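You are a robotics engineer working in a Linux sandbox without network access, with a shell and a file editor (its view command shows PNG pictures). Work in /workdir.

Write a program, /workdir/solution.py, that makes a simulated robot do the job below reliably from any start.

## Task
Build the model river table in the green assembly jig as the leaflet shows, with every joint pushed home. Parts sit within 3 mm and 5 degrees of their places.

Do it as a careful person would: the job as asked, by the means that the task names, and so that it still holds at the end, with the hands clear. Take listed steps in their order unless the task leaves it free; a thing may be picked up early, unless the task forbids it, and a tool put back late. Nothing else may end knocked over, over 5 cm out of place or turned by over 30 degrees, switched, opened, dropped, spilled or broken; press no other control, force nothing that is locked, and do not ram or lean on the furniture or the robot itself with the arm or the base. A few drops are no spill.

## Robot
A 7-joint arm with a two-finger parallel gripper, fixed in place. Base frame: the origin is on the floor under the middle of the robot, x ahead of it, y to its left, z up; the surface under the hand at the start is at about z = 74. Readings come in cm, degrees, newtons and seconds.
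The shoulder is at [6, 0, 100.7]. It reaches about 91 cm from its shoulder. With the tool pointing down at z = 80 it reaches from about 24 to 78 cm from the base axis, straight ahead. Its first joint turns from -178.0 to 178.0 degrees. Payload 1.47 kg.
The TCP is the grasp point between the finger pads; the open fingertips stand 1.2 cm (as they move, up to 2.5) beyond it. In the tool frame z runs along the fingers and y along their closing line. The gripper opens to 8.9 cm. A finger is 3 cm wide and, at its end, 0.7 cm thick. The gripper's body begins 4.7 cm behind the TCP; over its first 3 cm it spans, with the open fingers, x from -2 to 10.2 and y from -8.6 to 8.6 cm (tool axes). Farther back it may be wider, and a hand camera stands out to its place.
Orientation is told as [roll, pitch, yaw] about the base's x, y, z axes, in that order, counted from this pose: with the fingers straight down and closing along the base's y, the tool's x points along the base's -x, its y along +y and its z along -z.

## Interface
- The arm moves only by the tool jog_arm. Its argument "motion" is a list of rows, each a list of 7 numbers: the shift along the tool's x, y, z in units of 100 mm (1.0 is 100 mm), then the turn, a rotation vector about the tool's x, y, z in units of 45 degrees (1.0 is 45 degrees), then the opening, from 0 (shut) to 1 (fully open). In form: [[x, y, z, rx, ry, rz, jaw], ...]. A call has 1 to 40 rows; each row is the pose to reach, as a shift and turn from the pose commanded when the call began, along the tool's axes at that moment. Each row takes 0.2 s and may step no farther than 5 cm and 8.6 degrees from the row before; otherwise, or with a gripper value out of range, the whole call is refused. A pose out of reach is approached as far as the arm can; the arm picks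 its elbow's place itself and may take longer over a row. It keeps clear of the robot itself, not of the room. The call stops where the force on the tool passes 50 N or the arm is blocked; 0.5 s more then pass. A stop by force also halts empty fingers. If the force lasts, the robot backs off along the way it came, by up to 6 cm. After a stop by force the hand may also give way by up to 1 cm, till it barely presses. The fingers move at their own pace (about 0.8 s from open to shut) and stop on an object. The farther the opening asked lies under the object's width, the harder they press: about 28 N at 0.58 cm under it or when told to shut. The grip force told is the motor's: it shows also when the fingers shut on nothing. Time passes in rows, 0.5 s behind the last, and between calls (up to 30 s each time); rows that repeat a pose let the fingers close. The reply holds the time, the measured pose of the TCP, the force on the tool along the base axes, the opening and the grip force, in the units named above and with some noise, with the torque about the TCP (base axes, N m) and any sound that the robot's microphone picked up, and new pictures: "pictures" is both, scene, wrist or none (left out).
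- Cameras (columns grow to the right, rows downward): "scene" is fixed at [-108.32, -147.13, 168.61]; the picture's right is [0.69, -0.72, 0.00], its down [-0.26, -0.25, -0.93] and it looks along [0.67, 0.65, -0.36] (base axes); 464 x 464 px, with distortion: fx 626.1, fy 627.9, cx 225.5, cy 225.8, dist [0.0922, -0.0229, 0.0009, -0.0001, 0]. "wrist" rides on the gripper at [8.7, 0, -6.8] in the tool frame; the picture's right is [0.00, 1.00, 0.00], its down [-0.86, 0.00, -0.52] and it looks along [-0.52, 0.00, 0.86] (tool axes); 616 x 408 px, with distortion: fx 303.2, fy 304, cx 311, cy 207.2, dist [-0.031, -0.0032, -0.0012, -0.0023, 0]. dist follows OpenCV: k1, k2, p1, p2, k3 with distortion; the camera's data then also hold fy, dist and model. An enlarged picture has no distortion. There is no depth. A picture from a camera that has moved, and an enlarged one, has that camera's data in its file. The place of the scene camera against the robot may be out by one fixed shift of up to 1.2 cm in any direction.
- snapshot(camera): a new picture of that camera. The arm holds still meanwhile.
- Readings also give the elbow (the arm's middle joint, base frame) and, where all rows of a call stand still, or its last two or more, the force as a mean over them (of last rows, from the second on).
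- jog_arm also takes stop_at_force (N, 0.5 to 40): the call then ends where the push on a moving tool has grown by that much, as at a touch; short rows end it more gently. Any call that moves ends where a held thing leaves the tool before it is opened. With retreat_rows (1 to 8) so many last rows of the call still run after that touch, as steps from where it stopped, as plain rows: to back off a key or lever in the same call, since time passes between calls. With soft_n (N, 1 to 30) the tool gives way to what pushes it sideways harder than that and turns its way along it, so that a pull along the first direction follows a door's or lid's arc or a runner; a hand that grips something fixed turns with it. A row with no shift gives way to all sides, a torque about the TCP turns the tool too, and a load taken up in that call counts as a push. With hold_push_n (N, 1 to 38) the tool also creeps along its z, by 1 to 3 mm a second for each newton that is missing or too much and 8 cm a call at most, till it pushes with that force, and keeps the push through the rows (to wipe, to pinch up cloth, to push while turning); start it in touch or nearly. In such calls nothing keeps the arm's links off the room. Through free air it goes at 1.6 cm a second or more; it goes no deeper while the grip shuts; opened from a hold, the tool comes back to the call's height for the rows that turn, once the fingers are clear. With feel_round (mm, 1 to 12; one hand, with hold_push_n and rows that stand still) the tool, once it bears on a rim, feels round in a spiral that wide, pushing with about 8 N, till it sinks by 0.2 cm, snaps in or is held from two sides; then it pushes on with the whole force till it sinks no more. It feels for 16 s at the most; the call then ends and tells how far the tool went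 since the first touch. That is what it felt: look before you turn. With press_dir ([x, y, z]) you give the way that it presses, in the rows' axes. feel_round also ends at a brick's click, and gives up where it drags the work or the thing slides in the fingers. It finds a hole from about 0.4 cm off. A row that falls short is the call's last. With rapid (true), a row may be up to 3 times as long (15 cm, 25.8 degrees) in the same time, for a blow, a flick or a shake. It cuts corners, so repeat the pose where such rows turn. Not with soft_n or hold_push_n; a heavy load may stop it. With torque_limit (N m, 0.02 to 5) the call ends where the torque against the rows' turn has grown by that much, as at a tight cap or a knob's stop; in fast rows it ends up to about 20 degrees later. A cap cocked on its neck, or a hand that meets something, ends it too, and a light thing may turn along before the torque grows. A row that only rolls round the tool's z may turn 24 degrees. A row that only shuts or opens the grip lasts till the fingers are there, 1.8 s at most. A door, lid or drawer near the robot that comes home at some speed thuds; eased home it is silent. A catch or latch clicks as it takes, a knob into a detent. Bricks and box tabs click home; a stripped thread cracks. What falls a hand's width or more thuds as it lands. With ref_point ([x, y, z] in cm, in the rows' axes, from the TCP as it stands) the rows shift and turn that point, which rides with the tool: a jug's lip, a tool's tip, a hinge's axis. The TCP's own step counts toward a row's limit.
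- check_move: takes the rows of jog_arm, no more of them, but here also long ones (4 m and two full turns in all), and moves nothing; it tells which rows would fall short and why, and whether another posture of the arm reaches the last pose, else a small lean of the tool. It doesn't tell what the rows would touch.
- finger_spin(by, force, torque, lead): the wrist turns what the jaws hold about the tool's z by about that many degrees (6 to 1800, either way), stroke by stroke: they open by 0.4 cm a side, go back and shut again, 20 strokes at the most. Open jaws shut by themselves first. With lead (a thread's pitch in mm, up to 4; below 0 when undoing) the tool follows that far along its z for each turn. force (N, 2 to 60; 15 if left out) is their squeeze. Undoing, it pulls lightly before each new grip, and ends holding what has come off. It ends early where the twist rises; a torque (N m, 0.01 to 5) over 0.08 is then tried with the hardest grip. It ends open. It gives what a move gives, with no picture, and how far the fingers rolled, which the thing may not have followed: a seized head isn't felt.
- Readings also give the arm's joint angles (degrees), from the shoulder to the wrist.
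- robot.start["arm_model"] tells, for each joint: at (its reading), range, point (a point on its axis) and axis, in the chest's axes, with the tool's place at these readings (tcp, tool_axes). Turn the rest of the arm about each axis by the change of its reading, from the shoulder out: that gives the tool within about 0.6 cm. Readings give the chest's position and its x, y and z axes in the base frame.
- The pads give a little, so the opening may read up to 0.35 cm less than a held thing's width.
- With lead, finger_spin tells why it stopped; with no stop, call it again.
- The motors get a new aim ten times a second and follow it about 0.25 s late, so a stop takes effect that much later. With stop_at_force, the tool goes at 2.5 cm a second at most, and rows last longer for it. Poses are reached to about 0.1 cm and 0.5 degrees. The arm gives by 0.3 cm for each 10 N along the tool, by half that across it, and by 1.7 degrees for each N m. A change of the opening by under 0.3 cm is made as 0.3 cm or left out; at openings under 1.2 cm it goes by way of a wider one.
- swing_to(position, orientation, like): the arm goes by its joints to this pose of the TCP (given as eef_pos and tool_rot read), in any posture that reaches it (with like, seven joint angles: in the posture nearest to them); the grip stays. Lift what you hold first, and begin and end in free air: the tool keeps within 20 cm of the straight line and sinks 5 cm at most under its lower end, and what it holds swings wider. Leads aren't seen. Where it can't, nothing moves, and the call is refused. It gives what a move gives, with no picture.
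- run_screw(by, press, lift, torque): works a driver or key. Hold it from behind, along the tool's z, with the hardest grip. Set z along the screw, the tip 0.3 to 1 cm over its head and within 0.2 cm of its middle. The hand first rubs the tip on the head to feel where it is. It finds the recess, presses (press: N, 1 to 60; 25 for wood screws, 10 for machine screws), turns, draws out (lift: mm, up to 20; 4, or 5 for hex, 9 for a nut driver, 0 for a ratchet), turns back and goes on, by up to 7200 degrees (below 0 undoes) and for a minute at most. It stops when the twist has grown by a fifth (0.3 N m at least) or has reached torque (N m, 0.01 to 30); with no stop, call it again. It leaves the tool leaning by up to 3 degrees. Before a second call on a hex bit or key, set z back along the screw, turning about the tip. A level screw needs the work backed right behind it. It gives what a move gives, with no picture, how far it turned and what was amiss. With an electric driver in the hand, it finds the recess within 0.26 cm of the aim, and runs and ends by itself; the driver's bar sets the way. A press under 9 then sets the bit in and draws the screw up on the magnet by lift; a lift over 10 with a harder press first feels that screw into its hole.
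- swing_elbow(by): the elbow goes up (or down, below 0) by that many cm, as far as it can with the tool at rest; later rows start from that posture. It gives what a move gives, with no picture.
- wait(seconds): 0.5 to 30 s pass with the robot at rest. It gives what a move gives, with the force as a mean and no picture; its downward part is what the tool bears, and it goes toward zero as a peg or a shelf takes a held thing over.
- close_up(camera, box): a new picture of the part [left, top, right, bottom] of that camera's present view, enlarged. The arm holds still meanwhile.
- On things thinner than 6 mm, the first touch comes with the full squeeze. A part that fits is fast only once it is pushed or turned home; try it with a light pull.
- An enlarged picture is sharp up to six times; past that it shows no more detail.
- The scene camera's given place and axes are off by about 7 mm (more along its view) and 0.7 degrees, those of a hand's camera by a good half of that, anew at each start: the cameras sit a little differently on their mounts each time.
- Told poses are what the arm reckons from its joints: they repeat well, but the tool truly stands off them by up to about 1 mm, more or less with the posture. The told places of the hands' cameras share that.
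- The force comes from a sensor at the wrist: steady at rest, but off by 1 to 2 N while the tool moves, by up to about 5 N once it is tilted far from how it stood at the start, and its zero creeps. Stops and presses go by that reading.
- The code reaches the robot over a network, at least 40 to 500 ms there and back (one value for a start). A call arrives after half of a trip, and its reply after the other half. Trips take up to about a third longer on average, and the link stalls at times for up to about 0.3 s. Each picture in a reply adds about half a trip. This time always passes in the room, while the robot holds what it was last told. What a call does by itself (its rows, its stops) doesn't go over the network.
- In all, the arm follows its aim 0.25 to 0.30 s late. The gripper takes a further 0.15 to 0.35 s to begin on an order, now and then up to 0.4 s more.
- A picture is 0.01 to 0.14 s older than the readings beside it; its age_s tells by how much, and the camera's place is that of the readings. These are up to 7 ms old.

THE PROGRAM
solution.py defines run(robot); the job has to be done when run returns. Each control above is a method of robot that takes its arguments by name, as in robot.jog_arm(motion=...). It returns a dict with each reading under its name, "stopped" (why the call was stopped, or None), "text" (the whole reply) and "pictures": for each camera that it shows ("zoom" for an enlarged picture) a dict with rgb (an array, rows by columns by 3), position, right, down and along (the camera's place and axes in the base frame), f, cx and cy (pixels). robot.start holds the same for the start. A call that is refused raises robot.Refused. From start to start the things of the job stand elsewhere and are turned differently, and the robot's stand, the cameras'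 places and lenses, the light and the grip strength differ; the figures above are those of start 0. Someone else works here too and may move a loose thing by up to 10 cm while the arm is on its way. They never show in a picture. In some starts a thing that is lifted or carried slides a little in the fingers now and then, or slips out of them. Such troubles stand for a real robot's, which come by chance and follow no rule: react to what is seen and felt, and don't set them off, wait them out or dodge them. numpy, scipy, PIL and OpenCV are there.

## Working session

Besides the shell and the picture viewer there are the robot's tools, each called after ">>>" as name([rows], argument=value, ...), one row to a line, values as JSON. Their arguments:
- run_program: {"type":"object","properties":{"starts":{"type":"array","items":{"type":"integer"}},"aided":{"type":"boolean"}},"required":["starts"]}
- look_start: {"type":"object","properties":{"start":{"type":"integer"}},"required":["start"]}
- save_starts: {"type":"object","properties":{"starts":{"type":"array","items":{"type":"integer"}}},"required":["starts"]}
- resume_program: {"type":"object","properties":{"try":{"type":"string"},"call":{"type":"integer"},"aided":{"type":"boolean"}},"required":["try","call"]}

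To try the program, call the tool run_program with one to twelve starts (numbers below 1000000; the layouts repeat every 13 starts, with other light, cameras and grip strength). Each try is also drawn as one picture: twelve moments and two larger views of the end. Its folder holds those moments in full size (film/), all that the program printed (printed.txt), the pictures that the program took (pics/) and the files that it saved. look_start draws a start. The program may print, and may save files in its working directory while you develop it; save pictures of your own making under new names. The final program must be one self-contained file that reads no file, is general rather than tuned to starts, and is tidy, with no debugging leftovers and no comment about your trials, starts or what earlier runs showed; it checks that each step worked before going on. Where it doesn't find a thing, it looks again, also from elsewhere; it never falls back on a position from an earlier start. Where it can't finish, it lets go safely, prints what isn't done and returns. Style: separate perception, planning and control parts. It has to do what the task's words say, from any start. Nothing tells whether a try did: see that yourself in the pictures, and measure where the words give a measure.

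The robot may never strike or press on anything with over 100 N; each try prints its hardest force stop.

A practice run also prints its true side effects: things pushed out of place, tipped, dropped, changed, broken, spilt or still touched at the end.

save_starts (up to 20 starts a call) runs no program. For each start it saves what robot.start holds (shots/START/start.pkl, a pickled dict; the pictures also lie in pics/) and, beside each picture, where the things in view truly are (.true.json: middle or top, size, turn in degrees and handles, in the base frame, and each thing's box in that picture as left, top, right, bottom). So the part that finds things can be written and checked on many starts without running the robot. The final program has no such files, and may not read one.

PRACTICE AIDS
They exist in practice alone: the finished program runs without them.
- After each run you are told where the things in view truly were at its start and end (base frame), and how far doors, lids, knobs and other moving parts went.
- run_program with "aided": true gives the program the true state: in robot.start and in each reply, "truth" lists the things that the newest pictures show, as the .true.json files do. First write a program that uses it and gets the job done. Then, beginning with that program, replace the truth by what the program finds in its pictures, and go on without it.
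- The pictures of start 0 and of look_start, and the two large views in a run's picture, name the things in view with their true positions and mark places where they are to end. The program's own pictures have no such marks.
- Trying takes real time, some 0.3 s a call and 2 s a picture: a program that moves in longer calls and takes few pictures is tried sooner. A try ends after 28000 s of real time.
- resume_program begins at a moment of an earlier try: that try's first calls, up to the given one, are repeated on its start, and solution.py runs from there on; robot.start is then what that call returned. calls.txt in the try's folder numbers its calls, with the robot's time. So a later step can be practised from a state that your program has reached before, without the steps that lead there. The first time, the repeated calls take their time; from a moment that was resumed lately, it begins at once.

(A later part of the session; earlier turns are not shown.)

```bash
cd /workdir; sed -n 1,330p src/45_plan.py
```

```text
@dataclass(frozen=True, eq=False)
class Step:
    """One part's place in the jig's frame: x to the right, y away from the robot."""
    kind: Kind
    seat: np.ndarray
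    support: Kind               # what it is joined to
    joints: list                # where, in its own frame
    pads: list                  # points of its top on which it can be pressed home
    entry: float                # the height over its seat at which it meets its support
    overtravel: float = 0.2     # how far it is sent past its seat, to push it home
    push: float = 8.0           # with this force at the most
    spread: float = 0.0         # how far outward it is drawn once it is down, to leave the wedges something to pull in


def leaflet_steps():
    def pair(kind, seat, *rest, **more):
        return [Step(kind, turn(z=half) @ seat, *rest, **more) for half in (0, 180)]

    def across(height):
        return shift(TRESTLE, 0, height) @ turn(z=90)

    def ends(x, z=0.0, y=0.0):
        return [(-x, y, z), (x, y, z)]
    return (pair(FOOT, across(0.0), JIG, ends(6), ends(3.2, 2.6), 0.6)
            + [Step(RAIL, shift(z=0.5), FOOT, ends(TRESTLE, 0.7), ends(TRESTLE, 2.05), 2.1)]
            + pair(LEG, across(1.25), FOOT, ends(2.1, 1.35), ends(2.1, 11.38), 1.35, spread=0.22)
            + [Step(STRETCHER, shift(-0.01, 0, 5.55), LEG, ends(TRESTLE), ends(5.5, 2.2), 7.05, spread=0.07)]
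            + pair(WEDGE, shift(10.6, 0, 4.65) @ turn(y=3.4), STRETCHER, ends(0.5), [(0, 0, 5.2)], 3.1, overtravel=-0.15, push=4.0)
            + pair(BEARER, across(11.1), LEG, ends(2.1), ends(2.1, 1.6), 1.5, spread=0.06)
            + pair(WALNUT, shift(0, DOWEL, 12.7), BEARER, ends(TRESTLE), ends(TRESTLE, 1.6, -2.4), 1.6, overtravel=0.05, push=4.0)
            + [Step(RIVER, shift(z=12.7), WALNUT, ends(10, y=2.5) + ends(10, y=-2.5), ends(TRESTLE, 1.6), 1.6, overtravel=0.0)])


class World:
    """What is known of the things on the bench."""
    lean = 0.0                  # of the trestle about the jig's x; one walnut half alone tips it in its feet

    def __init__(self):
        self.steps = leaflet_steps()
        self.things = []
        self.jig = None
        self.room = Boxes.spanning([[(-200, -200, 0), (200, 200, BENCH - 0.15)]])
        self.clutter = Boxes.spanning([])
        self.area = None        # the outline within which the bench is known to be
        self.back = None        # how far behind the jig's middle it is known to go on

    def parts(self):
        return [thing for thing in self.things if any(step.kind is thing.kind for step in self.steps)]

    def loose(self, kind):
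        return [thing for thing in self.things if thing.kind is kind and thing.seat is None]

    def fitted(self, *kinds):
        """The fitted parts, or those of these kinds, in the leaflet's order."""
        return [thing for step in self.steps for thing in self.things if thing.step is step and thing.kind in (kinds or [thing.kind])]

    def open_steps(self):
        return [step for step in self.steps if all(thing.step is not step for thing in self.things)]

    def others(self, *left_out):
        return [thing for thing in self.things if thing not in left_out and not thing.lost]

    def obstacles(self, *left_out):
        return Boxes.joined([self.room] + [thing.boxes.grown(0.5 * (thing.kind is LEAFLET)) for thing in self.others(*left_out)])

    def without(self, things):
        world = copy.copy(self)
        world.things = [thing for thing in self.things if thing not in things]
        return world

    def next_step(self):
        """The leaflet's next step; of the legs, the farther goes in first, so that none is carried over the other."""
        steps = self.open_steps()
        legs = [step for step in steps if step.kind is LEG and steps[0].kind is LEG]
        return max(legs, key=lambda step: np.linalg.norm(self.seats(step)[0][:3, 3] - self.loose(LEG)[0].middle), default=steps[0])

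    def last_step(self, kind):
        return [step for step in self.open_steps() if step.kind is kind][-1]

    def before_fitting(self, thing):
        """The world as it will be if this part is the last of its kind to be fitted."""
        world, steps = self.without([]), self.open_steps()
        for step in steps[:steps.index(self.last_step(thing.kind))]:
            part, seat = next(other for other in world.loose(step.kind) if other is not thing), self.seats(step)[0]
            world.things[world.things.index(part)] = Thing(step.kind, seat, step, seat)
        return world

    def put(self, thing, pose):
        """A lost thing has been found; what stood in the slotted block has gone along with it."""
        if thing.kind is HOLDER:
            pose = min(pose, pose @ turn(z=180), key=lambda end: difference(thing.pose, end)[1])
            for part in self.loose(LEG) + self.loose(WEDGE):
                if part.boxes.gap_to(thing.boxes) < -0.5:
                    part.pose, part.lost = pose @ invert(thing.pose) @ part.pose, False
        thing.pose, thing.lost = pose, False

    def loosen(self, thing):
        """A fitted part has left its seat: it is loose again, and so are the parts that went on after it."""
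        fitted = self.fitted()
        for other in fitted[fitted.index(thing):]:
            if other is thing or other.kind is not thing.kind:
                other.step = other.seat = None

    def find_seated(self):
        """A loose part that already sits in the seat of a step that is due, with that step and seat."""
        steps = self.open_steps()
        for step in (step for step in steps if step.kind is steps[0].kind):
            for thing, seat in itertools.product(self.loose(step.kind), self.seats(step)):
                if is_home(Thing(thing.kind, thing.pose, step, seat)):
                    return thing, step, seat
        return None

    def set_bounds(self):
        """The bench is there between the things; behind the last of them may be a wall."""
        corners = np.concatenate([thing.boxes.corners() for thing in self.others()])
        self.area = ConvexHull(corners[:, :2]).equations
        self.back = carry(invert(self.jig.pose), corners)[:, 1].max() + 2
        self.room = Boxes.joined([self.room, Boxes.spanning([[(-200, self.back, -1), (200, self.back + 50, 150)]]).at(self.jig.pose)])

    def on_bench(self, points, margin=0.0):
        return (points[..., :2] @ self.area[:, :2].T + self.area[:, 2] < margin).all(-1)

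    def worth_searching(self, points):
        """Where a lost thing may be: not far from the others, before the wall, and high up only near the jig."""
        local = carry(invert(self.jig.pose), points)
        high = (local[..., 2] > 11) & (np.linalg.norm(local[..., :2], axis=-1) > 20)
        return self.on_bench(points, 11) & (local[..., 1] < self.back) & ~high

    def frame(self, step):
        """The jig's frame, tipped with the trestle if the step's part goes along with that."""
        pivot = shift(0, -np.sign(self.lean), 1)
        return self.jig.pose @ pivot @ turn(x=0 if step.kind in (FOOT, RAIL) else self.lean) @ invert(pivot)

    def set_lean(self, lean):
        frames = [(thing, self.frame(thing.step)) for thing in self.fitted()]
        self.lean = lean
        for thing, before in frames:
            change = self.frame(thing.step) @ invert(before)
            thing.pose, thing.seat = change @ thing.pose, change @ thing.seat

    def seats(self, step):
        """The poses in which the step's part sits right."""
        return [self.frame(step) @ step.seat @ turn(z=half) for half in (0, 180)[:1 + step.kind.symmetric]]

    def displaced(self, kind, points):
        """Where these points of the drawing are, on the nearest fitted things of that kind."""
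        fitted = [thing for thing in self.things if thing.kind is kind and thing.seat is not None]
        nearest = [min(fitted, key=lambda thing: np.linalg.norm(thing.middle - point)) for point in points]
        return np.array([carry(thing.pose @ invert(thing.seat), point) for thing, point in zip(nearest, points)])

    def outward(self, step):
        """The direction from the jig's middle to the end at which the step's part goes."""
        return self.jig.pose[:3, 0] * np.sign(step.seat[0, 3])

    def target(self, step, seat, height=0.0):
        """The pose this high over the seat, shifted and turned on the level to suit where the supports are."""
        lift = shift(*self.frame(step)[:3, 2] * height)
        drawn = carry(lift @ self.frame(step) @ step.seat, step.joints)
        actual = self.displaced(step.support, drawn)
        if step.kind is WEDGE:
            actual += np.outer((self.displaced(LEG, drawn) - actual) @ self.outward(step), self.outward(step))
        a, b = (points[:, :2] - points[:, :2].mean(0) for points in (drawn, actual))
        angle = heading([(a * b).sum(), (a[:, 0] * b[:, 1] - a[:, 1] * b[:, 0]).sum()])
        return shift(*actual.mean(0)[:2]) @ turn(z=angle) @ shift(*-drawn.mean(0)[:2]) @ lift @ seat

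    def way_in(self, step, seat, lowest):
        """The part's poses from over its joint down to the height `lowest`."""
        return [self.target(step, seat, height) for height in (step.entry + 1.0, step.entry + 0.35, lowest)]


def misfit(thing):
    """How far a fitted part is from its seat: at its middle, in height at its worst joint, and in angle."""
    joints = carry(thing.pose, thing.step.joints) - carry(thing.seat, thing.step.joints)
    return (np.linalg.norm(thing.middle - carry(thing.seat, thing.kind.shape.centre)), joints[:, 2].max(),
            difference(thing.seat, thing.pose)[1])


def is_home(thing):
    """Whether a part is all the way down in its joint; the joint then holds it sideways more closely than the pictures measure."""
    distance, height, angle = misfit(thing)
    return distance < 0.55 and height < 0.25 and angle < 5


def shows_home(fit, thing):
    return fit.sound and is_home(Thing(thing.kind, fit.pose, thing.step, thing.seat))


def stands_proud(thing):
    """Whether a fitted part is in its joint, but not all the way down."""
    _, height, angle = misfit(thing)
    return 0.15 < height < thing.step.entry - 0.2 and angle < 12


def is_missing(fit):
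    """Whether the pictures had a good view of a part's place and did not show it there."""
    return fit.seen > 8 and fit.support < 0.35


class Grip(NamedTuple):
    cost: float
    tool: np.ndarray                    # the tool's pose in the part's frame
    width: float
    settling: np.ndarray = np.eye(4)    # how the part moves, in its own frame, as the fingers shut

    @property
    def shut(self):
        """The tool's pose in the part's frame once the part has settled."""
        return invert(self.settling) @ self.tool


def pinch(x, y, tip, width, yaw, lean=0.0):
    """The tool's pose with the fingers about (x, y), their lowest corner at the height `tip`."""
    raised = tip + 1.55 * abs(np.sin(np.radians(lean)))
    return shift(x, y, raised) @ turn(z=yaw) @ turn(y=lean) @ FINGERS_DOWN @ shift(z=-fingertip(width))


def bite(kind, tool, width):
    """How far a part reaches in between the pads, on the side where that is less; the tool's pose is in its frame."""
    points = carry(invert(tool), kind.shape.points)
    points = points[np.abs(points[:, 0]) < 1.5]
    return fingertip(width) - max(points[side * points[:, 1] > width / 2 - 0.5, 2].min(initial=9) for side in (-1, 1))


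def walnut_span(x):
    """The middle and the width of a walnut half between the fingers at x."""
    width = 2.2 + DOWEL - 0.05 - RIVER_BANK(x + np.linspace(-1.5, 1.5, 7)).min()
    return 2.2 - width / 2, width


LEANS = (0, -8, 8, -15, 15, -22, 22)


def grips(kind):
    """The ways to hold a part for fitting it, the best first. At yaw 0 the camera is towards -x."""
    found = []

    def add(places, tips, width, yaws, leans=(0,), y=0.0, cost=0):
        for (i, x), (j, tip), yaw, lean in itertools.product(enumerate(places), enumerate(tips), yaws, leans):
            along = x * np.sign(np.cos(np.radians(yaw))) if kind.symmetric else x
            found.append(Grip(cost + i + j + abs(lean) / 5, pinch(along, y, tip, width, yaw, lean), width))
    if kind is FOOT:
        add((0, -2, 2), (0.4, 1.1), 2.6, (0, 180), LEANS)
    elif kind is RAIL:
        add((-3.5, -2, 0, 2, 3.5), (0.5, 1.05), 1.6, (0, 180))
    elif kind is LEG:
        add((0,), (7.1, 8.0), 1.2, (0, 180), LEANS)
        add((0,), (9.98,), 5.6, (90, 270), (0, -8, 8, -14, 14), cost=8)
    elif kind is STRETCHER:
        add((-2.5, 0, 2.5), (0.6, 1.05), 2.4, (0, 180))
    elif kind is WEDGE:
        add((-1.05, 1.05), (3.6,), 0.7, (0, 180), (0, -8, 8, -15, 15))
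    elif kind is BEARER:
        add((0, -2, 2), (0.25, 0.6), 2.6, (0, 180), LEANS)
    elif kind is WALNUT:
        for x, cost in ((2.8, 0), (-6.0, 2)):
            middle, width = walnut_span(x)
            add((x,), (0.25, 0.6), width, (180, 0), LEANS, y=middle, cost=cost)
    elif kind is RIVER:
        add((0,), (0.7, 1.03), 4.26, (11, 191))
    return sorted(found, key=lambda grip: grip.cost)


def release_height(step, tool, width):
    """How far over its seat a part has to be let go, because the fingers can't follow it."""
    return 1.75 - (tool[2, 3] - fingertip(width)) if step.kind is RIVER else 0.0


class Handle(NamedTuple):
    """A box between two opposite faces of a part; the frame's y runs across them."""
    frame: np.ndarray
    size: tuple


def handles(kind):
    def bar(places, width, height, y=0.0):
        frames = [shift(x, y, height / 2) for x in places]
        return [handle for frame in frames for handle in (Handle(frame, (1.6, width, height)), Handle(frame @ turn(x=90), (1.6, height, width)))]
    if kind is FOOT:
        return bar((-2.2, 2.2), 2.6, 2.6) + [Handle(shift(x, 0, height / 2), (1.6, 2.6, height)) for x, height in ((0, 2.6), (-4.4, 2.2), (4.4, 2.2))]
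    if kind is RAIL:
        return bar((0, -3.5, 3.5, -6.5, 6.5), 1.6, 2.05)
    if kind is STRETCHER:
        return bar((0, -3.5, 3.5, -7, 7), 2.4, 2.2)
    if kind is BEARER:
        return bar((0, -2.5, 2.5), 2.6, 1.6) + [Handle(shift(x, 0, 0.8), (1.6, 2.6, 1.6)) for x in (-5, 5)]
    if kind is WALNUT:
        return [handle for x in (2.8, -6, 6) for handle in bar((x,), walnut_span(x)[1], 1.6, walnut_span(x)[0])]
    if kind is RIVER:
        return [Handle(turn(z=11) @ frame, size) for frame, size in bar((0,), 4.26, 1.6)]
    if kind is LEG:
        return ([Handle(shift(z=z) @ turn(z=90), (1.2, 5.6, 1.55)) for z in (10.6, 3.6, 2.0)]
                + [Handle(shift(x, 0, z) @ turn(z=90), (1.2, 1.4, 1.55)) for x in (-2.1, 2.1) for z in (10.6, 11.5, -0.3)]
                + [Handle(shift(x, 0, 8.8), (2.4, 1.2, 2.0)) for x in (-3.1, 3.1)] + [Handle(shift(z=2.8), (5.6, 1.2, 3.0))])
    return ([Handle(shift(z=z) @ turn(z=90), (0.7, 1 + 0.135 * z, 1.6)) for z in (3.9, 2.6, 0.9)]
            + [Handle(shift(z=3.9), (1.52, 0.7, 2.6)), Handle(shift(z=2.6) @ turn(x=90), (1.0, 5.2, 0.7))])


# The attitudes in which a part stands on the bench, each with the number of times that it has to be
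# taken and tipped over by a quarter turn to get it upright. A long part goes by way of standing on end.
LONG_RESTS = [(0, turn()), (1, turn(y=90)), (1, turn(y=-90)), (2, turn(x=90)), (2, turn(x=-90)), (2, turn(x=180))]
TALL_RESTS = {kind: [(0, turn()), (1, turn(x=90)), (1, turn(x=-90)), (1, turn(y=90 - taper)), (1, turn(y=taper - 90))]
              for kind, taper in ((LEG, 11.8), (WEDGE, 3.85))}


def rests(kind, tool):
    """The rests in which a part can be set down, with the tool at this pose in its frame; the best first."""
    return [(tips, attitude) for tips, attitude in TALL_RESTS.get(kind, LONG_RESTS) if attitude[2] @ tool[:, 2] < -0.6]


def clasps_from_above(kind, pose, askew):
    """Grips on the handles of a part in this pose, with the hand leaning and, if allowed, turned and rolled askew."""
    back, centre = invert(pose), carry(pose, kind.shape.centre)
    skews, rolls = ((0, -12, 12, -24, 24, -36, 36), (0, -8, 8, -16, 16)) if askew else ((0,), (0,))
    for handle in handles(kind):
        frame, width = pose @ handle.frame, handle.size[1]
        middle, across = frame[:3, 3], frame[:3, 1]
        if abs(across[2]) > 0.6:
            continue
        top = middle[2] + np.abs(frame[2, :3]) @ (handle.size[0], 0, handle.size[2]) / 2
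        lever = np.linalg.norm(np.cross(middle - centre, across))
        for half, skew, roll in itertools.product((0, 180), skews, rolls):
            square = turn(z=heading(across) - 90) @ turn(x=np.degrees(np.arcsin(across[2]))) @ turn(z=half)
            closing = turn(z=skew) @ square @ turn(x=roll)
            settling = back @ shift(*middle) @ closing @ invert(square) @ shift(*-middle) @ pose
            tops = top + square[2, 1] * np.array([-width, width]) / 2
            for lean in (0, -12, 12, -22, 22, -32, 32, -42, 42, -48, 48, -52, 52):
                attitude = closing @ turn(y=lean)
                reached = rests(kind, back @ square @ turn(y=lean) @ FINGERS_DOWN)
                corners = carry(attitude, [[(x, y * width / 2, 0) for x in (-1.55, 1.55)] for y in (-1, 1)])
                contact = carry(attitude, (np.clip(lean / 20, -1, 1), 0, 0))
```

```bash
cd /workdir; sed -n 331,640p src/45_plan.py
```

```text
                tool = shift(*(middle - contact)[:2], (tops - corners[..., 2].min(1)).min()) @ attitude @ FINGERS_DOWN @ shift(z=-fingertip(width))
                for rank, depth in enumerate((1.9, 1.3, 0.98, 0.75, 0.48) if reached else ()):
                    cost = 30 * reached[0][0] + abs(lean) / 15 + abs(skew) / 10 + abs(roll) / 5 + lever / 3 + rank
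                    yield Grip(cost, back @ shift(z=-depth) @ tool, width, settling)


def clasps(thing, askew=True):
    """Ways to take a part only to move it: first those that get it nearest to upright, and of them the least askew."""
    found = list(clasps_from_above(thing.kind, thing.pose, askew))
    if thing.pose[2, 2] < 0.5 and thing.kind not in TALL_RESTS:
        found += [grip for grip in clasps_from_above(thing.kind, np.eye(4), False) if thing.pose[2] @ grip.tool[:, 2] < -0.6]
    return sorted(found, key=lambda grip: grip.cost)


def has_failed(thing, grip):
    """Whether the fingers have already missed the part at much the same place, shutting the same way."""
    tip = thing.pose @ grip.tool @ shift(z=fingertip(grip.width))
    return any(np.linalg.norm(tip[:2, 3] - miss[:2, 3]) < 1.5 and tip[2, 3] > miss[2, 3] - 0.25 and abs(tip[:3, 1] @ miss[:3, 1]) > 0.9
               for miss in thing.misses)


def lowest_point(boxes):
    return (boxes.centres[:, 2] - (np.abs(boxes.axes[:, 2]) * boxes.halves).sum(1)).min()


def view_pose(point, distance, yaw, pitch):
    """The tool's pose from which the camera has the point a little above the picture's middle."""
    attitude = turn(z=yaw) @ turn(y=pitch) @ FINGERS_DOWN
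    seen = carry(attitude @ CAMERA_MOUNT, distance * unit(np.array([0, -0.08, 1])))
    return shift(*(point - seen)) @ attitude


def backed(tool, distance):
    return tool @ shift(z=-distance)


class Planner:
    """Checks poses and ways for reach and for room."""
    LOW_THINGS = Boxes.spanning([[(-200, -200, 0), (200, 200, BENCH + 2.5)]])

    def __init__(self, kinematics, world):
        self.kinematics, self.world = kinematics, world

    def room(self, tool, gap, obstacles, load=None, joints=None):
        """The least gap between the obstacles and the arm with its load; below 0 if out of reach."""
        joints = self.kinematics.posture(tool) if joints is None else joints
        if joints is None:
            return -10.0
        carried = Boxes.joined([hand_boxes(gap)] + ([load] if load else []))
        return Boxes.joined([carried.at(tool), self.kinematics.forearm(joints)]).gap_to(obstacles)

    def opening(self, tool, width, obstacles, slacks, margin=0.08):
        """The widest opening with which the hand can come down to the pose, or leave it; or None."""
        if self.room(tool, width, obstacles) < margin:
            return None
        for slack in slacks:
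            gap = min(FULL_GAP, width + 2 * slack)
            if all(self.room(backed(tool, back), gap, obstacles) > margin for back in (0, 2, 4)):
                return gap
        return None

    def raised(self, tool, height, inward=0.0):
        """The pose at that height, drawn towards the shoulder as far as asked or as the reach needs."""
        radius, azimuth = self.kinematics.polar(tool)
        for pull in np.r_[inward + np.array([0, 1, 2, 4, 7, 11, 16]), -2, -4]:
            pose = turn(z=azimuth) @ shift(x=-min(pull, max(radius - 28, 0))) @ turn(z=-azimuth) @ tool
            pose[2, 3] = max(height, tool[2, 3])
            joints = self.kinematics.posture(pose)
            if joints is not None:
                return pose, joints
        return None

    def is_clear(self, start, end, gap, obstacles, load):
        """Whether the straight way keeps clear of the obstacles, or at least comes no nearer than its start."""
        margin = min(0.5, self.room(start, gap, obstacles, load) - 0.1)
        return all(self.room(pose, gap, obstacles, load) >= margin for pose in between(start, end, 1.0))

    def overhead(self, pose):
        """An easy pose high over the bench, in the same direction from the shoulder."""
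        azimuth = self.kinematics.polar(pose)[1]
        return shift(*self.kinematics.shoulder[:2]) @ turn(z=azimuth) @ shift(42, 0, BENCH + 42) @ turn(z=180) @ FINGERS_DOWN

    def way_down(self, goal, gap, obstacles, load=None, step=3.0):
        """A route to the goal from overhead, at the last along the fingers if need be; or None."""
        for pose in (backed(goal, distance) for distance in (0, 5, 10)):
            if self.is_clear(goal, pose, gap, obstacles, load) and (arch := self.arch(self.overhead(goal), pose, gap, obstacles, load, step)):
                return [self.overhead(goal)] + arch[0], arch[1] + between(pose, goal, 1.0)
        return None

    def route(self, start, goal, gap, obstacles, load=None, step=3.0):
        """Poses from the start to over the goal, and poses down to the goal; or None."""
        if direct := self.arch(start, goal, gap, obstacles, load, step):
            return direct
        forth = self.way_down(goal, gap, obstacles, load, step)
        back = forth and self.way_down(start, gap, obstacles, load, step)
        over = back and self.arch(back[0][0], forth[0][0], gap, obstacles, load, step)
        return over and ((back[0] + back[1])[::-1] + over[0] + over[1] + forth[0], forth[1])

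    def arch(self, start, goal, gap, obstacles, load, step):
        """A route straight up, across as low as there is room for, and straight down."""
        lowest, underneath = min(start[2, 3], goal[2, 3]), Boxes.joined([obstacles, self.LOW_THINGS])
        for rise, inward in itertools.product((0, 2, 4, 7, 10, 14, 19, 25, 32, 40), (0, 8, 18)):
            first, second = (self.raised(pose, lowest + rise, inward) for pose in (start, goal))
            if first is None or second is None:
                continue
            across = self.sweep(first[1], second[1], step)
            if (all(self.room(pose, gap, underneath, load, joints) >= 1.5 for pose, joints in across[::-1])
                    and self.is_clear(start, first[0], gap, obstacles, load) and self.is_clear(goal, second[0], gap, obstacles, load)):
                return (between(start, first[0], step) + [pose for pose, _ in across[1:-1]] + [second[0]],
                        between(second[0], goal, step))
        return None

    def sweep(self, first, second, step):
        """Poses and joints on the even way between two postures, no step longer than asked."""
        count = int(np.abs(second - first).max() / 7) + 2
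        while True:
            postures = np.linspace(first, second, count)
            poses = [self.kinematics.forward(joints)[0] for joints in postures]
            longest = np.max([np.divide(difference(a, b), (step, 7.5)) for a, b in zip(poses, poses[1:])])
            if longest <= 1:
                return list(zip(poses, postures))
            count = int(count * longest) + 1

    def viewpoint(self, point, distance, pitch, facing):
        """A view pose with room, looking as nearly as can be along the heading `facing`; or None."""
        obstacles = self.world.obstacles()
        for farther, offset in itertools.product((1, 1.3), (0, 20, -20, 45, -45, 70, -70)):
            pose = view_pose(point, distance * farther, facing + offset, pitch)
            if self.room(pose, FULL_GAP, obstacles) > 1.5:
                return pose
        return None

    def best_views(self, thing, count):
        """View poses from different sides, from which most of a part's edges can be seen."""
        shape, obstacles, views = thing.kind.shape, self.world.obstacles(), []
        points, occluders = carry(thing.pose, shape.points[::3]), [(shape, thing.pose)] + occluding(self.world.others(), thing)
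        for facing, pitch in itertools.product(range(0, 360, 20), (5, -12, -27, -42)):
            poses = (view_pose(thing.middle, distance + 0.4 * shape.size.max(), facing, pitch) for distance in (15, 21))
            pose = next((pose for pose in poses if self.room(pose, FULL_GAP, obstacles) > 1.5), None)
            if pose is not None:
                views.append((in_sight((pose @ CAMERA_MOUNT)[:3, 3], points, occluders).sum(), facing, pose))
        chosen = {}
        for _, facing, pose in sorted(views, key=lambda view: -view[0]):
            if len(chosen) < count and all(abs(wrap(facing - other)) > 55 for other in chosen):
                chosen[facing] = pose
        return list(chosen.values())

    def views_round(self, point, count):
        """View poses from well apart round a point, as steep as the reach allows; in the order in which the wrist turns."""
        obstacles, azimuth, chosen = self.world.obstacles(), self.kinematics.polar(shift(*point))[1], []
        for distance, pitch, facing in itertools.product((35, 25, 48), (22, -5, -20, -33), range(90, 450, 15)):
            pose = view_pose(point, distance, azimuth + facing, pitch)
            apart = [difference(pose @ CAMERA_MOUNT, other @ CAMERA_MOUNT)[0] > distance / 2 - 1 for other in chosen]
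            if len(chosen) < count and all(apart) and self.room(pose, FULL_GAP, obstacles) > 1.5:
                chosen.append(pose)
        return sorted(chosen, key=lambda pose: self.kinematics.posture(pose)[6])

    def can_fetch(self, thing, grip, opening, obstacles):
        """Whether the hand can come down to this grip, and then lift the part and carry it off."""
        tool, load = thing.pose @ grip.tool, thing.kind.shape.boxes.at(invert(grip.shut))
        lifted = shift(z=2.0) @ tool
        return (self.is_clear(tool, lifted, grip.width, obstacles, load) and self.way_down(lifted, grip.width, obstacles, load)
                and self.way_down(backed(tool, 4), opening, Boxes.joined([obstacles, thing.boxes])))

    def choose_grip(self, thing, step):
        """A grip, its opening, and the seat, that leave room both where the part lies and where it goes."""
        obstacles = self.world.obstacles(thing)
        for grip in grips(thing.kind):
            tool = thing.pose @ grip.tool
            opening = tool[2, 2] < -0.6 and not has_failed(thing, grip) and self.opening(tool, grip.width, obstacles, (0.8, 0.5, 0.25))
            seats = [seat for seat in self.world.seats(step) if opening and self.can_fit(step, seat, grip.tool, grip.width, obstacles)]
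            if seats and self.can_fetch(thing, grip, opening, obstacles):
                return grip, opening, min(seats, key=lambda seat: abs(self.kinematics.posture(seat @ grip.tool)[6]))
        return None

    def can_fit(self, step, seat, tool, width, obstacles, margin=0.08):
        """Whether a part can be taken down to just over its seat and let go, with the tool at this pose in the part's frame."""
        last = shift(z=release_height(step, tool, width) + 0.2) @ seat @ tool
        return (self.opening(last, width, obstacles, (0.3,), margin) is not None
                and self.room(shift(z=step.entry + 2) @ seat @ tool, width, obstacles) > margin)

    def choose_clasp(self, thing, choices=None):
        """A grip and its opening by which a part can be lifted and taken away."""
        shape, obstacles = thing.kind.shape, self.world.obstacles(thing)
        neighbours = Boxes.joined(other.boxes for other in self.world.others(thing))
        least, floor = min(0.3, thing.boxes.gap_to(neighbours) - 0.01), min(BENCH, carry(thing.pose, shape.vertices)[:, 2].min())
        dead_ends = []
        for grip in clasps(thing) if choices is None else choices:
            tool, hand, load = thing.pose @ grip.tool, hand_boxes(grip.width), shape.boxes.at(invert(grip.shut))
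            rest = on_bench(thing.kind, rests(thing.kind, grip.shut)[0][1], thing.middle)
            if (has_failed(thing, grip) or min(lowest_point(hand.at(tool)) - floor, lowest_point(hand.at(rest @ grip.shut)) - BENCH) < 0.2
                    or hand.at(tool).gap_to(obstacles) < 0.2 or hand_boxes(grip.width + 0.6).gap_to(load) < 0.03
                    or load.at(tool).gap_to(neighbours) < least or bite(thing.kind, grip.shut, grip.width) < 0.35
                    or self.room(tool, grip.width, obstacles) < 0.2):
                continue
            free = [gap for gap in np.arange(grip.width, FULL_GAP, 0.2) if hand_boxes(gap).at(tool).gap_to(thing.boxes) > 0.05]
            opening = free and self.opening(tool, free[0], obstacles, (0.6, 0.3))
            if opening and all(difference(tool, other)[1] > 9 for other in dead_ends):
                if self.can_fetch(thing, grip, opening, obstacles):
                    return grip, opening
                dead_ends.append(tool)
        return None

    def can_take(self, thing):
        return bool(self.choose_grip(thing, self.world.last_step(thing.kind)) or self.choose_clasp(thing))

    def within(self, world):
        return Planner(self.kinematics, world)

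    def hemmed_in(self):
        """A part beside the jig that can be moved now, but could not be taken for its step once the table has grown."""
        world = self.world
        for thing in world.parts():
            if thing.seat is None and thing.moves < 2 and thing.boxes.gap_to(world.jig.boxes, 10) < 10:
                later = self.within(world.before_fitting(thing))
                if not later.choose_grip(thing, world.last_step(thing.kind)) and self.choose_clasp(thing):
                    return thing
        return None

    def in_the_way(self, thing):
        """A loose part that can be moved and that, alone or with others nearer, keeps the hand from this one."""
        near = sorted((other for other in self.world.parts() if other.seat is None and other is not thing),
                      key=lambda other: other.boxes.gap_to(thing.boxes, 30))[:5]
        for count in range(1, len(near) + 1):
            if self.within(self.world.without(near[:count])).can_take(thing):
                return next((other for other in near[:count][::-1] if self.choose_clasp(other)), None)
        return None

    def free_spots(self, thing, attitude, away_from):
        """Poses on the bench with room all round for a part in this attitude; the nearest first."""
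        world, shoulder = self.world, self.kinematics.shoulder[:2]
        around = Boxes.joined([world.clutter] + [other.boxes for other in world.others(thing)] + [other.boxes.grown(20) for other in away_from])
        grid = np.array(list(itertools.product(np.arange(-65, 66, 2.5), repeat=2))) + shoulder
        radii = np.linalg.norm(grid - shoulder, axis=1)
        grid = grid[world.on_bench(grid) & (radii > 30) & (radii < 64)]
        grid = grid[np.argsort(np.linalg.norm(grid - thing.middle[:2], axis=1))]
        change = thing.pose @ invert(attitude)
        nearest = heading([change[0, 0] + change[1, 1], change[1, 0] - change[0, 1]])
        tall = np.ptp(carry(attitude, thing.kind.shape.vertices)[:, 2]) > 4
        for margin, point in itertools.product((10, 6, 3, 1.5)[0 if tall else 2:], grid):
            if Boxes.spanning([[(*point, BENCH), (*point, BENCH + 1)]]).gap_to(around, margin) >= margin:
                for angle in (0, 30, -30, 60, -60, 90, -90, 135, -135, 180):
                    pose = on_bench(thing.kind, turn(z=nearest + angle) @ attitude, point)
                    boxes = thing.kind.shape.boxes.at(pose)
                    if world.on_bench(boxes.corners()).all() and boxes.gap_to(around, margin) >= margin:
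                        yield pose

    def choose_spot(self, thing, hold, width, away_from=()):
        """A free place for the held part, where it can be taken for its step, or else be tipped further towards upright."""
        kind, world, held = thing.kind, self.world, Grip(0, invert(hold), width)
        obstacles = world.obstacles(thing)
        now, later = self.within(world.without([thing])), self.within(world.before_fitting(thing).without([thing]))
        for tips, attitude in rests(kind, held.tool):
            lying = Thing(kind, on_bench(kind, attitude, thing.middle))
            if lowest_point(hand_boxes(width).at(lying.pose @ held.tool)) < BENCH + 0.1:
                continue
            onward = [grip for grip in clasps(lying, askew=False) if rests(kind, grip.shut)[0][0] < tips]
            for placed in (Thing(kind, pose) for pose in self.free_spots(thing, attitude, away_from)):
                opening = self.opening(placed.pose @ held.tool, width, obstacles, (0.9,))
                if (opening and (now.choose_clasp(placed, onward) if tips else later.choose_grip(placed, world.last_step(kind)))
                        and self.can_fetch(placed, held, opening, obstacles)):
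                    return placed.pose
        return None

    def ways_out(self, thing):
        """Level shifts that give a loose part clearly more room and meet nothing on the way; the best first."""
        neighbours, found = Boxes.joined(other.boxes for other in self.world.others(thing)), []
        now = thing.boxes.gap_to(neighbours, 4)
        for angle in range(0, 360, 6):
            for length in range(1, 31):
                way = shift(*turn(z=angle)[:3, 0] * length)
                boxes = thing.boxes.at(way)
                room = boxes.gap_to(neighbours, 4)
                if room < min(now - 0.15, 0.2):
                    break
                if room > max(now, 0) + 0.7 and self.world.on_bench(boxes.corners(), 2).all():
                    found.append((room - 0.08 * length, way))
        return [way for _, way in sorted(found, key=lambda entry: -entry[0])]

    def choose_drag(self, thing):
        """The pose in which the shut fingers touch the top of a loose part, and the shift that draws it clear; or None."""
        obstacles, tops = self.world.obstacles(thing), []
        for handle in handles(thing.kind):
            over = (thing.pose @ handle.frame)[:3, 3] + (0, 0, 40)
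            tops.append(over - (0, 0, thing.boxes.first_hit(over, np.array([[0, 0, -1.0]]))[0]))
        tops = sorted((top for top in tops if top[2] > BENCH), key=lambda top: np.linalg.norm((top - thing.middle)[:2]))
        tools = [shift(*top) @ pinch(0, 0, 0, 0, yaw, lean) for lean in (0, -15, 15, -30, 30) for top in tops[:4] for yaw in range(0, 360, 30)]
        tools = [tool for tool in tools if self.room(tool, 0, obstacles) > 0.2]
        for way, tool in itertools.product(self.ways_out(thing)[:40], tools):
            if (all(self.room(pose, 0, obstacles) > 0.2 for pose in between(tool, way @ tool, 1.5)[::-1])
                    and all(self.way_down(shift(z=1.5) @ end, 0, obstacles) for end in (tool, way @ tool))):
                return tool, way
        return None

    def choose_press(self, thing, point):
        """The pose in which the shut fingers touch a fitted part at this point of its top; or None."""
        obstacles, base = self.world.obstacles(thing), heading(thing.pose[:3, 0])
        for offset, lean, yaw in itertools.product((0, -0.6, 0.6, -1.2, 1.2, -1.7, 1.7), (0, -6, 6), (0, 180, 90, 270)):
            tool = shift(*point) @ turn(z=base + yaw) @ pinch(offset, 0, 0, 0, 0, lean)
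            if all(self.room(shift(z=height) @ tool, 0, obstacles) > 0.03 for height in (0.1, 1.5, 3, 5)):
                return tool
        return None
```

```bash
cd /workdir; cat src/30_locate.py
```

```text
# Leeways: how far a pose may be off along and about x, y and z; for a held part in the tool's axes.
ON_BENCH = (1.0, 1.0, 0.08, 0.1, 0.1, 6.0)
UNCALIBRATED = (1.0, 1.0, 0.3, 0.3, 0.3, 5.0)
IN_SLOT = (0.5, 0.5, 0.05, 2.0, 2.0, 3.0)
IN_PLACE = (0.15, 0.15, 0.15, 1.5, 1.5, 1.5)
ASKEW = (0.5, 0.5, 0.5, 5.0, 5.0, 4.0)
FIRM_IN_HAND = (0.06, 0.06, 0.04, 0.3, 0.2, 1.0)
SUNK_IN_HAND = (0.06, 0.06, 0.6, 0.3, 0.2, 1.0)
LOOSE_IN_HAND = (0.5, 0.1, 0.5, 0.5, 5.0, 1.5)
ANYHOW = (0.7, 0.7, 0.7, 12.0, 12.0, 12.0)


@dataclass(eq=False)
class Thing:
    kind: Kind
    pose: np.ndarray
    step: "Step" = None         # once it is fitted: its step of the leaflet,
    seat: np.ndarray = None     # and the pose that the leaflet gives it
    lost: bool = False          # it has left the pose and has to be looked for
    moves: int = 0              # how often it has been put somewhere else on the bench
    misses: tuple = ()          # the fingertips' poses at which the hand failed to take it

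    @property
    def boxes(self):
        return self.kind.shape.boxes.at(self.pose)

    @property
    def middle(self):
        return carry(self.pose, self.kind.shape.centre)


def occluding(others, thing):
    """The shapes and poses of those near enough to hide some of the thing."""
    return [(other.kind.shape, other.pose) for other in others if other is not thing and other.boxes.gap_to(thing.boxes, 12) < 12]


def refit(thing, shots, others, leeway, reach, about=None, guess=None):
    """Fits a thing first in the wide pictures, then in the enlarged ones."""
    shape, occluders, guess = thing.kind.shape, occluding(others, thing), thing.pose if guess is None else guess
    wide, enlarged = ([shot for shot in shots if shot.enlarged is which] for which in (False, True))
    rough = fit_pose(shape, guess, wide, leeway, reach, occluders, about)
    fine = fit_pose(shape, guess, enlarged, leeway, 0.2, occluders, about, rough.pose)
    return fine if fine.seen > 0.3 * rough.seen else rough


def clearly_better(fit, other):
    return other.support < 0.8 * fit.support or other.weakest < 0.65 * fit.weakest or (fit.sound and not other.sound)


def fit_held(thing, tool, shots, others):
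    """A held part's pose: where it was in the fingers, unless the pictures show that it has sunk or swung."""
    about = invert(thing.pose) @ tool
    best = refit(thing, shots, others, FIRM_IN_HAND, 0.2, about)
    for leeway, reach in ((SUNK_IN_HAND, 0.8), (LOOSE_IN_HAND, 0.2), (LOOSE_IN_HAND, 0.6)):
        fit = refit(thing, shots, others, leeway, reach, about, best.pose)
        best = fit if clearly_better(fit, best) else best
    if best.support < 0.55 or not best.sound:
        guesses = [tool @ shift(z=sunk) @ turn(y=swung) @ invert(about) for sunk in (0, 0.7, 1.4) for swung in (0, -5, 5, -11, 11, -20, 20)]
        fit = max((refit(thing, shots, others, LOOSE_IN_HAND, 0.6, about, guess) for guess in guesses), key=lambda fit: fit.support)
        best = fit if clearly_better(fit, best) else best
    return best


def fit_in_place(thing, shots, others):
    """A fitted part's pose: where it was left, unless the pictures show it higher up or askew."""
    best = refit(thing, shots, others, IN_PLACE, 0.5)
    if best.support > 0.75:
        return best
    guesses = [shift(z=height) @ thing.seat for height in np.arange(0, thing.step.entry + 0.5, 0.6)]
    fit = best_first([refit(thing, shots, others, ASKEW, 0.7, guess=guess) for guess in guesses])[0]
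    return fit if clearly_better(fit, best) and fit.support * fit.seen > 0.8 * best.support * best.seen else best


def on_bench(kind, attitude, point):
    """The pose in which a thing has this attitude and rests on the bench with its middle over the point."""
    corners, middle = carry(attitude, kind.shape.vertices), carry(attitude, kind.shape.centre)
    return shift(*(point[:2] - middle[:2]), BENCH - corners[:, 2].min()) @ attitude


def squared(kind, pose, distance, angle):
    """The pose flat on the bench that lies within this distance and angle of the given one, or None."""
    up = max(-kind.shape.bases @ pose[:3, :3].T, key=lambda normal: normal[2])
    tilt, middle = np.degrees(np.arccos(min(1.0, up[2]))), carry(pose, kind.shape.centre)
    flat = on_bench(kind, turn(*unit(np.cross(up, (0, 0, 1))) * tilt) @ pose, middle)
    return flat if tilt < angle and abs(carry(flat, kind.shape.centre)[2] - middle[2]) < distance else None


def fit_flat(thing, pose, shots, others, reach):
    """Fits a thing that rests on the bench, on the same face as in the pose."""
    return refit(thing, shots, others, ON_BENCH, reach, invert(pose) @ shift(*carry(pose, thing.kind.shape.centre)), pose)


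def fit_loose(thing, shots, others):
    """A loose thing's pose, near the one it was last seen in."""
    flat = squared(thing.kind, thing.pose, 0.45, max(2.5, 40 / thing.kind.shape.size.max()))
    if flat is not None:
        best = fit_flat(thing, flat, shots, others, 0.9)
    else:
        best = refit(thing, shots, others, IN_SLOT if thing.kind in (LEG, WEDGE) and thing.pose[2, 2] > 0.99 else IN_PLACE, 0.9)
    if best.sound and best.support > 0.7:
        return best
    fit = refit(thing, shots, others, ASKEW, 0.9)
    return fit if clearly_better(fit, best) else best


def alike(kind, first, second, distance, angle):
    middle = shift(*kind.shape.centre)
    return any(np.less(difference(first @ middle, second @ turn(z=half) @ middle), (distance, angle)).all() for half in (0, 180)[:1 + kind.symmetric])


def fit_anyhow(thing, places, shots, others):
    """Fits of a part from each of the different likely places, as they are and laid flat; the best first."""
    kind, flats, askew = thing.kind, [], []
    for score, pose in places:
        if score > 0.7 * places[0][0]:
            for guesses, guess in ((flats, squared(kind, pose, 1.0, 40)), (askew, pose)):
                if guess is not None and not any(alike(kind, guess, other, 1.0, 18) for other in guesses):
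                    guesses.append(guess)
    fits = [fit_flat(Thing(kind, guess), guess, shots, others, 0.9) for guess in flats[:8]]
    fits += [refit(Thing(kind, guess), shots, others, ANYHOW, 0.9) for guess in askew[:20]]
    return best_first([fit for fit in fits if carry(fit.pose, kind.shape.vertices)[:, 2].min() > BENCH - 0.3])


def best_first(fits):
    """Fits by their support; one that hides most of the part behind other things proves little."""
    most = max((fit.seen for fit in fits), default=0.0)
    return sorted(fits, key=lambda fit: -fit.support * min(fit.seen, 0.4 * most))


def identify(plan, wanted, known, calibrated):
    """Finds up to the wanted number of each kind on the bench, apart from the known things."""
    leeway, least, candidates = (ON_BENCH, 0.52, []) if calibrated else (UNCALIBRATED, 0.3, [])
    for kind, count in wanted.items():
        for score, pose in plan.matches(kind, known, 3 * count + 6 * (kind.material == "cherry")):
            shots = nearest_shots(plan.shots, pose[:3, 3], 3)
            fit = max((fit_pose(kind.shape, guess, shots, leeway, 0.9) for guess in turned_about(kind, pose)), key=lambda fit: fit.support)
            level = shift(*fit.pose[:2, 3], pose[2, 3]) @ turn(z=heading(fit.pose[:3, 0]))
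            candidates.append((score * fit.support, fit, Thing(kind, level)))
    found = []
    for merit, fit, thing in sorted(candidates, key=lambda candidate: -candidate[0]):
        missing = wanted[thing.kind] - sum(other.kind is thing.kind for other in found)
        free = all(thing.boxes.gap_to(other.boxes) > -0.7 for other in known + found)
        if merit > 0.15 and fit.support > least and missing and free:
            log("identified", thing.kind.name, thing.middle, merit, fit.support, fit.weakest)
            found.append(thing)
    return found


def turned_about(kind, pose):
    """The pose and, for a thing whose ends differ, the one with the ends swapped."""
    middle = shift(*kind.shape.centre)
    return [pose] if kind.symmetric else [pose, pose @ middle @ turn(z=180) @ invert(middle)]


def find_leaflet(plan, jig):
    """The leaflet stands behind the jig; its lower edge is where white paper meets the bench."""
    layer = plan.layer("paper", BENCH)
    half, best = int(26 / plan.CELL), (0.0, None)
    behind = carry(invert(jig), np.dstack([plan.grid, np.zeros(layer.shape)]))
    allowed = (behind[..., 1] > 6) & (behind[..., 1] < 35) & (np.abs(behind[..., 0]) < 30)
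    for angle in heading(jig[:3, 0]) + np.arange(-30, 31, 2):
        def patch(*corners):
            mask = plan.outline([carry(turn(z=angle), box_corners(*corners))], half)
            return mask / mask.sum()
        kernel = (patch((-21, 0, 0), (21, 1.5, 0)) - 0.8 * patch((-21, -2, 0), (21, -0.3, 0))
                  - 0.1 * (patch((-24, 0, 0), (-21.5, 1.5, 0)) + patch((21.5, 0, 0), (24, 1.5, 0))))
        score = cv2.filter2D(layer, -1, kernel) * allowed
        cell = np.unravel_index(score.argmax(), score.shape)
        if score[cell] > best[0]:
            best = (score[cell], shift(*plan.grid[cell], BENCH) @ turn(z=angle))
    return [Thing(LEAFLET, best[1])] if best[0] > 0.2 else []


def find_clutter(plan, things):
    """Small boxes over whatever is neither bare bench nor one of the things."""
    grid = plan.grid[::4, ::4]
    points = np.c_[grid.reshape(-1, 2), np.full(grid[..., 0].size, BENCH)]
    known = Boxes.joined(thing.boxes for thing in things).grown(1.0)
    bare, looks = np.zeros(len(points)), np.zeros(len(points))
    for shot in plan.shots:
        seen = shot.sees(points)
        seen[seen] = ~known.hide(shot.eye, points[seen])
        bare[seen] += sample(likeness(shot, "bench", plan.tint), shot.project(points[seen])[0])
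        looks[seen] += 1
    odd = ndimage.binary_opening((bare < 0.3 * looks).reshape(grid.shape[:2]), np.ones((2, 2)))
    return Boxes.spanning([[point - (0.6, 0.6, 0), point + (0.6, 0.6, 2)] for point in points[odd.ravel()]])


HOLDER_SLOTS = [(LEG, -7.5, 90), (LEG, -2.5, 90), (WEDGE, 2.8, 0), (WEDGE, 7.2, 0)]


def holder_contents(shots, holder, tint):
    """The legs and wedges that stand in the slotted block; the red wedges tell its two ends apart."""
    def redness(pose):
        tops = carry(pose, [(x, 0, z) for kind, x, _ in HOLDER_SLOTS if kind is WEDGE for z in (3.0, 4.0, 5.0)])
        return sum(sample(likeness(shot, "padauk", tint), shot.project(tops)[0][None]).sum()
                   for shot in nearest_shots(shots, holder.middle, 3))
    holder.pose = max(holder.pose, holder.pose @ turn(z=180), key=redness)
    return [Thing(kind, holder.pose @ shift(x, 0, 0.8) @ turn(z=angle)) for kind, x, angle in HOLDER_SLOTS]


def screw_cross(shot, expected, tint):
    """The pixel at the middle of the cross in the screw head near the expected point, or None."""
    pixel, depth = shot.project(expected)
    radius = 0.35 * shot.focal[0] / depth
    colours = shot.colours()
    metal = ndimage.binary_fill_holes(colours[..., 0] - tint[0] > -0.05)
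    labels, _ = ndimage.label(ndimage.binary_opening(metal, iterations=max(1, int(0.15 * radius))))
    areas = np.bincount(labels.ravel()) / (np.pi * radius ** 2)
    heads = [labels == label for label in np.nonzero((areas > 0.4) & (areas < 1.8))[0] if label]
    heads = [head for head in heads if np.linalg.norm(ndimage.center_of_mass(head)[::-1] - pixel) < 4 * radius]
    if len(heads) != 1:
        return None
    brush = cv2.getStructuringElement(cv2.MORPH_ELLIPSE, (int(0.6 * radius) | 1,) * 2)
    grooves = cv2.morphologyEx(colours[..., 2], cv2.MORPH_BLACKHAT, brush)
    grooves *= ndimage.binary_erosion(heads[0], iterations=max(1, int(0.15 * radius)))
    if grooves.max() < 0.3:
        return None
    return np.array(ndimage.center_of_mass(np.clip((grooves / grooves.max() - 0.3) / 0.3, 0, 1))[::-1])


def calibrate(views, jig):
    """The error of the camera's mount and the jig's pose; each view is a list of (shot, screw, pixel) sightings.

    The told pose of each view is allowed a small error of its own.
    """
    def misses(unknowns):
        mount_error, screws = pose_of(unknowns[0]), carry(jig @ pose_of(unknowns[1]), JIG_SCREWS)
        errors = []
        for view, slip in zip(views, unknowns[2:]):
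            for shot, screw, pixel in view:
                local = carry(invert(shot.tool @ pose_of(slip) @ invert(shot.tool) @ shot.told @ mount_error), screws[screw])
                errors.append(local[:2] - local[2] * (pixel - shot.middle) / shot.focal)
        return np.array(errors)
    leeway = np.array([(0.4,) * 6, (2, 2, 0.15, 0.1, 0.1, 5)] + [(0.025, 0.025, 0.025, 0.03, 0.03, 0.03)] * len(views))
    scaled = np.zeros(leeway.size)
    for scale in (20, 3):
        scaled = least_squares(lambda x: np.r_[misses(x.reshape(-1, 6) * leeway).ravel() / 0.007, x], scaled, loss="cauchy", f_scale=scale).x
    unknowns = scaled.reshape(-1, 6) * leeway
    log("slips", unknowns[2:].std(0) * 10)
    return pose_of(unknowns[0]), jig @ pose_of(unknowns[1]), np.linalg.norm(misses(unknowns), axis=1)
```

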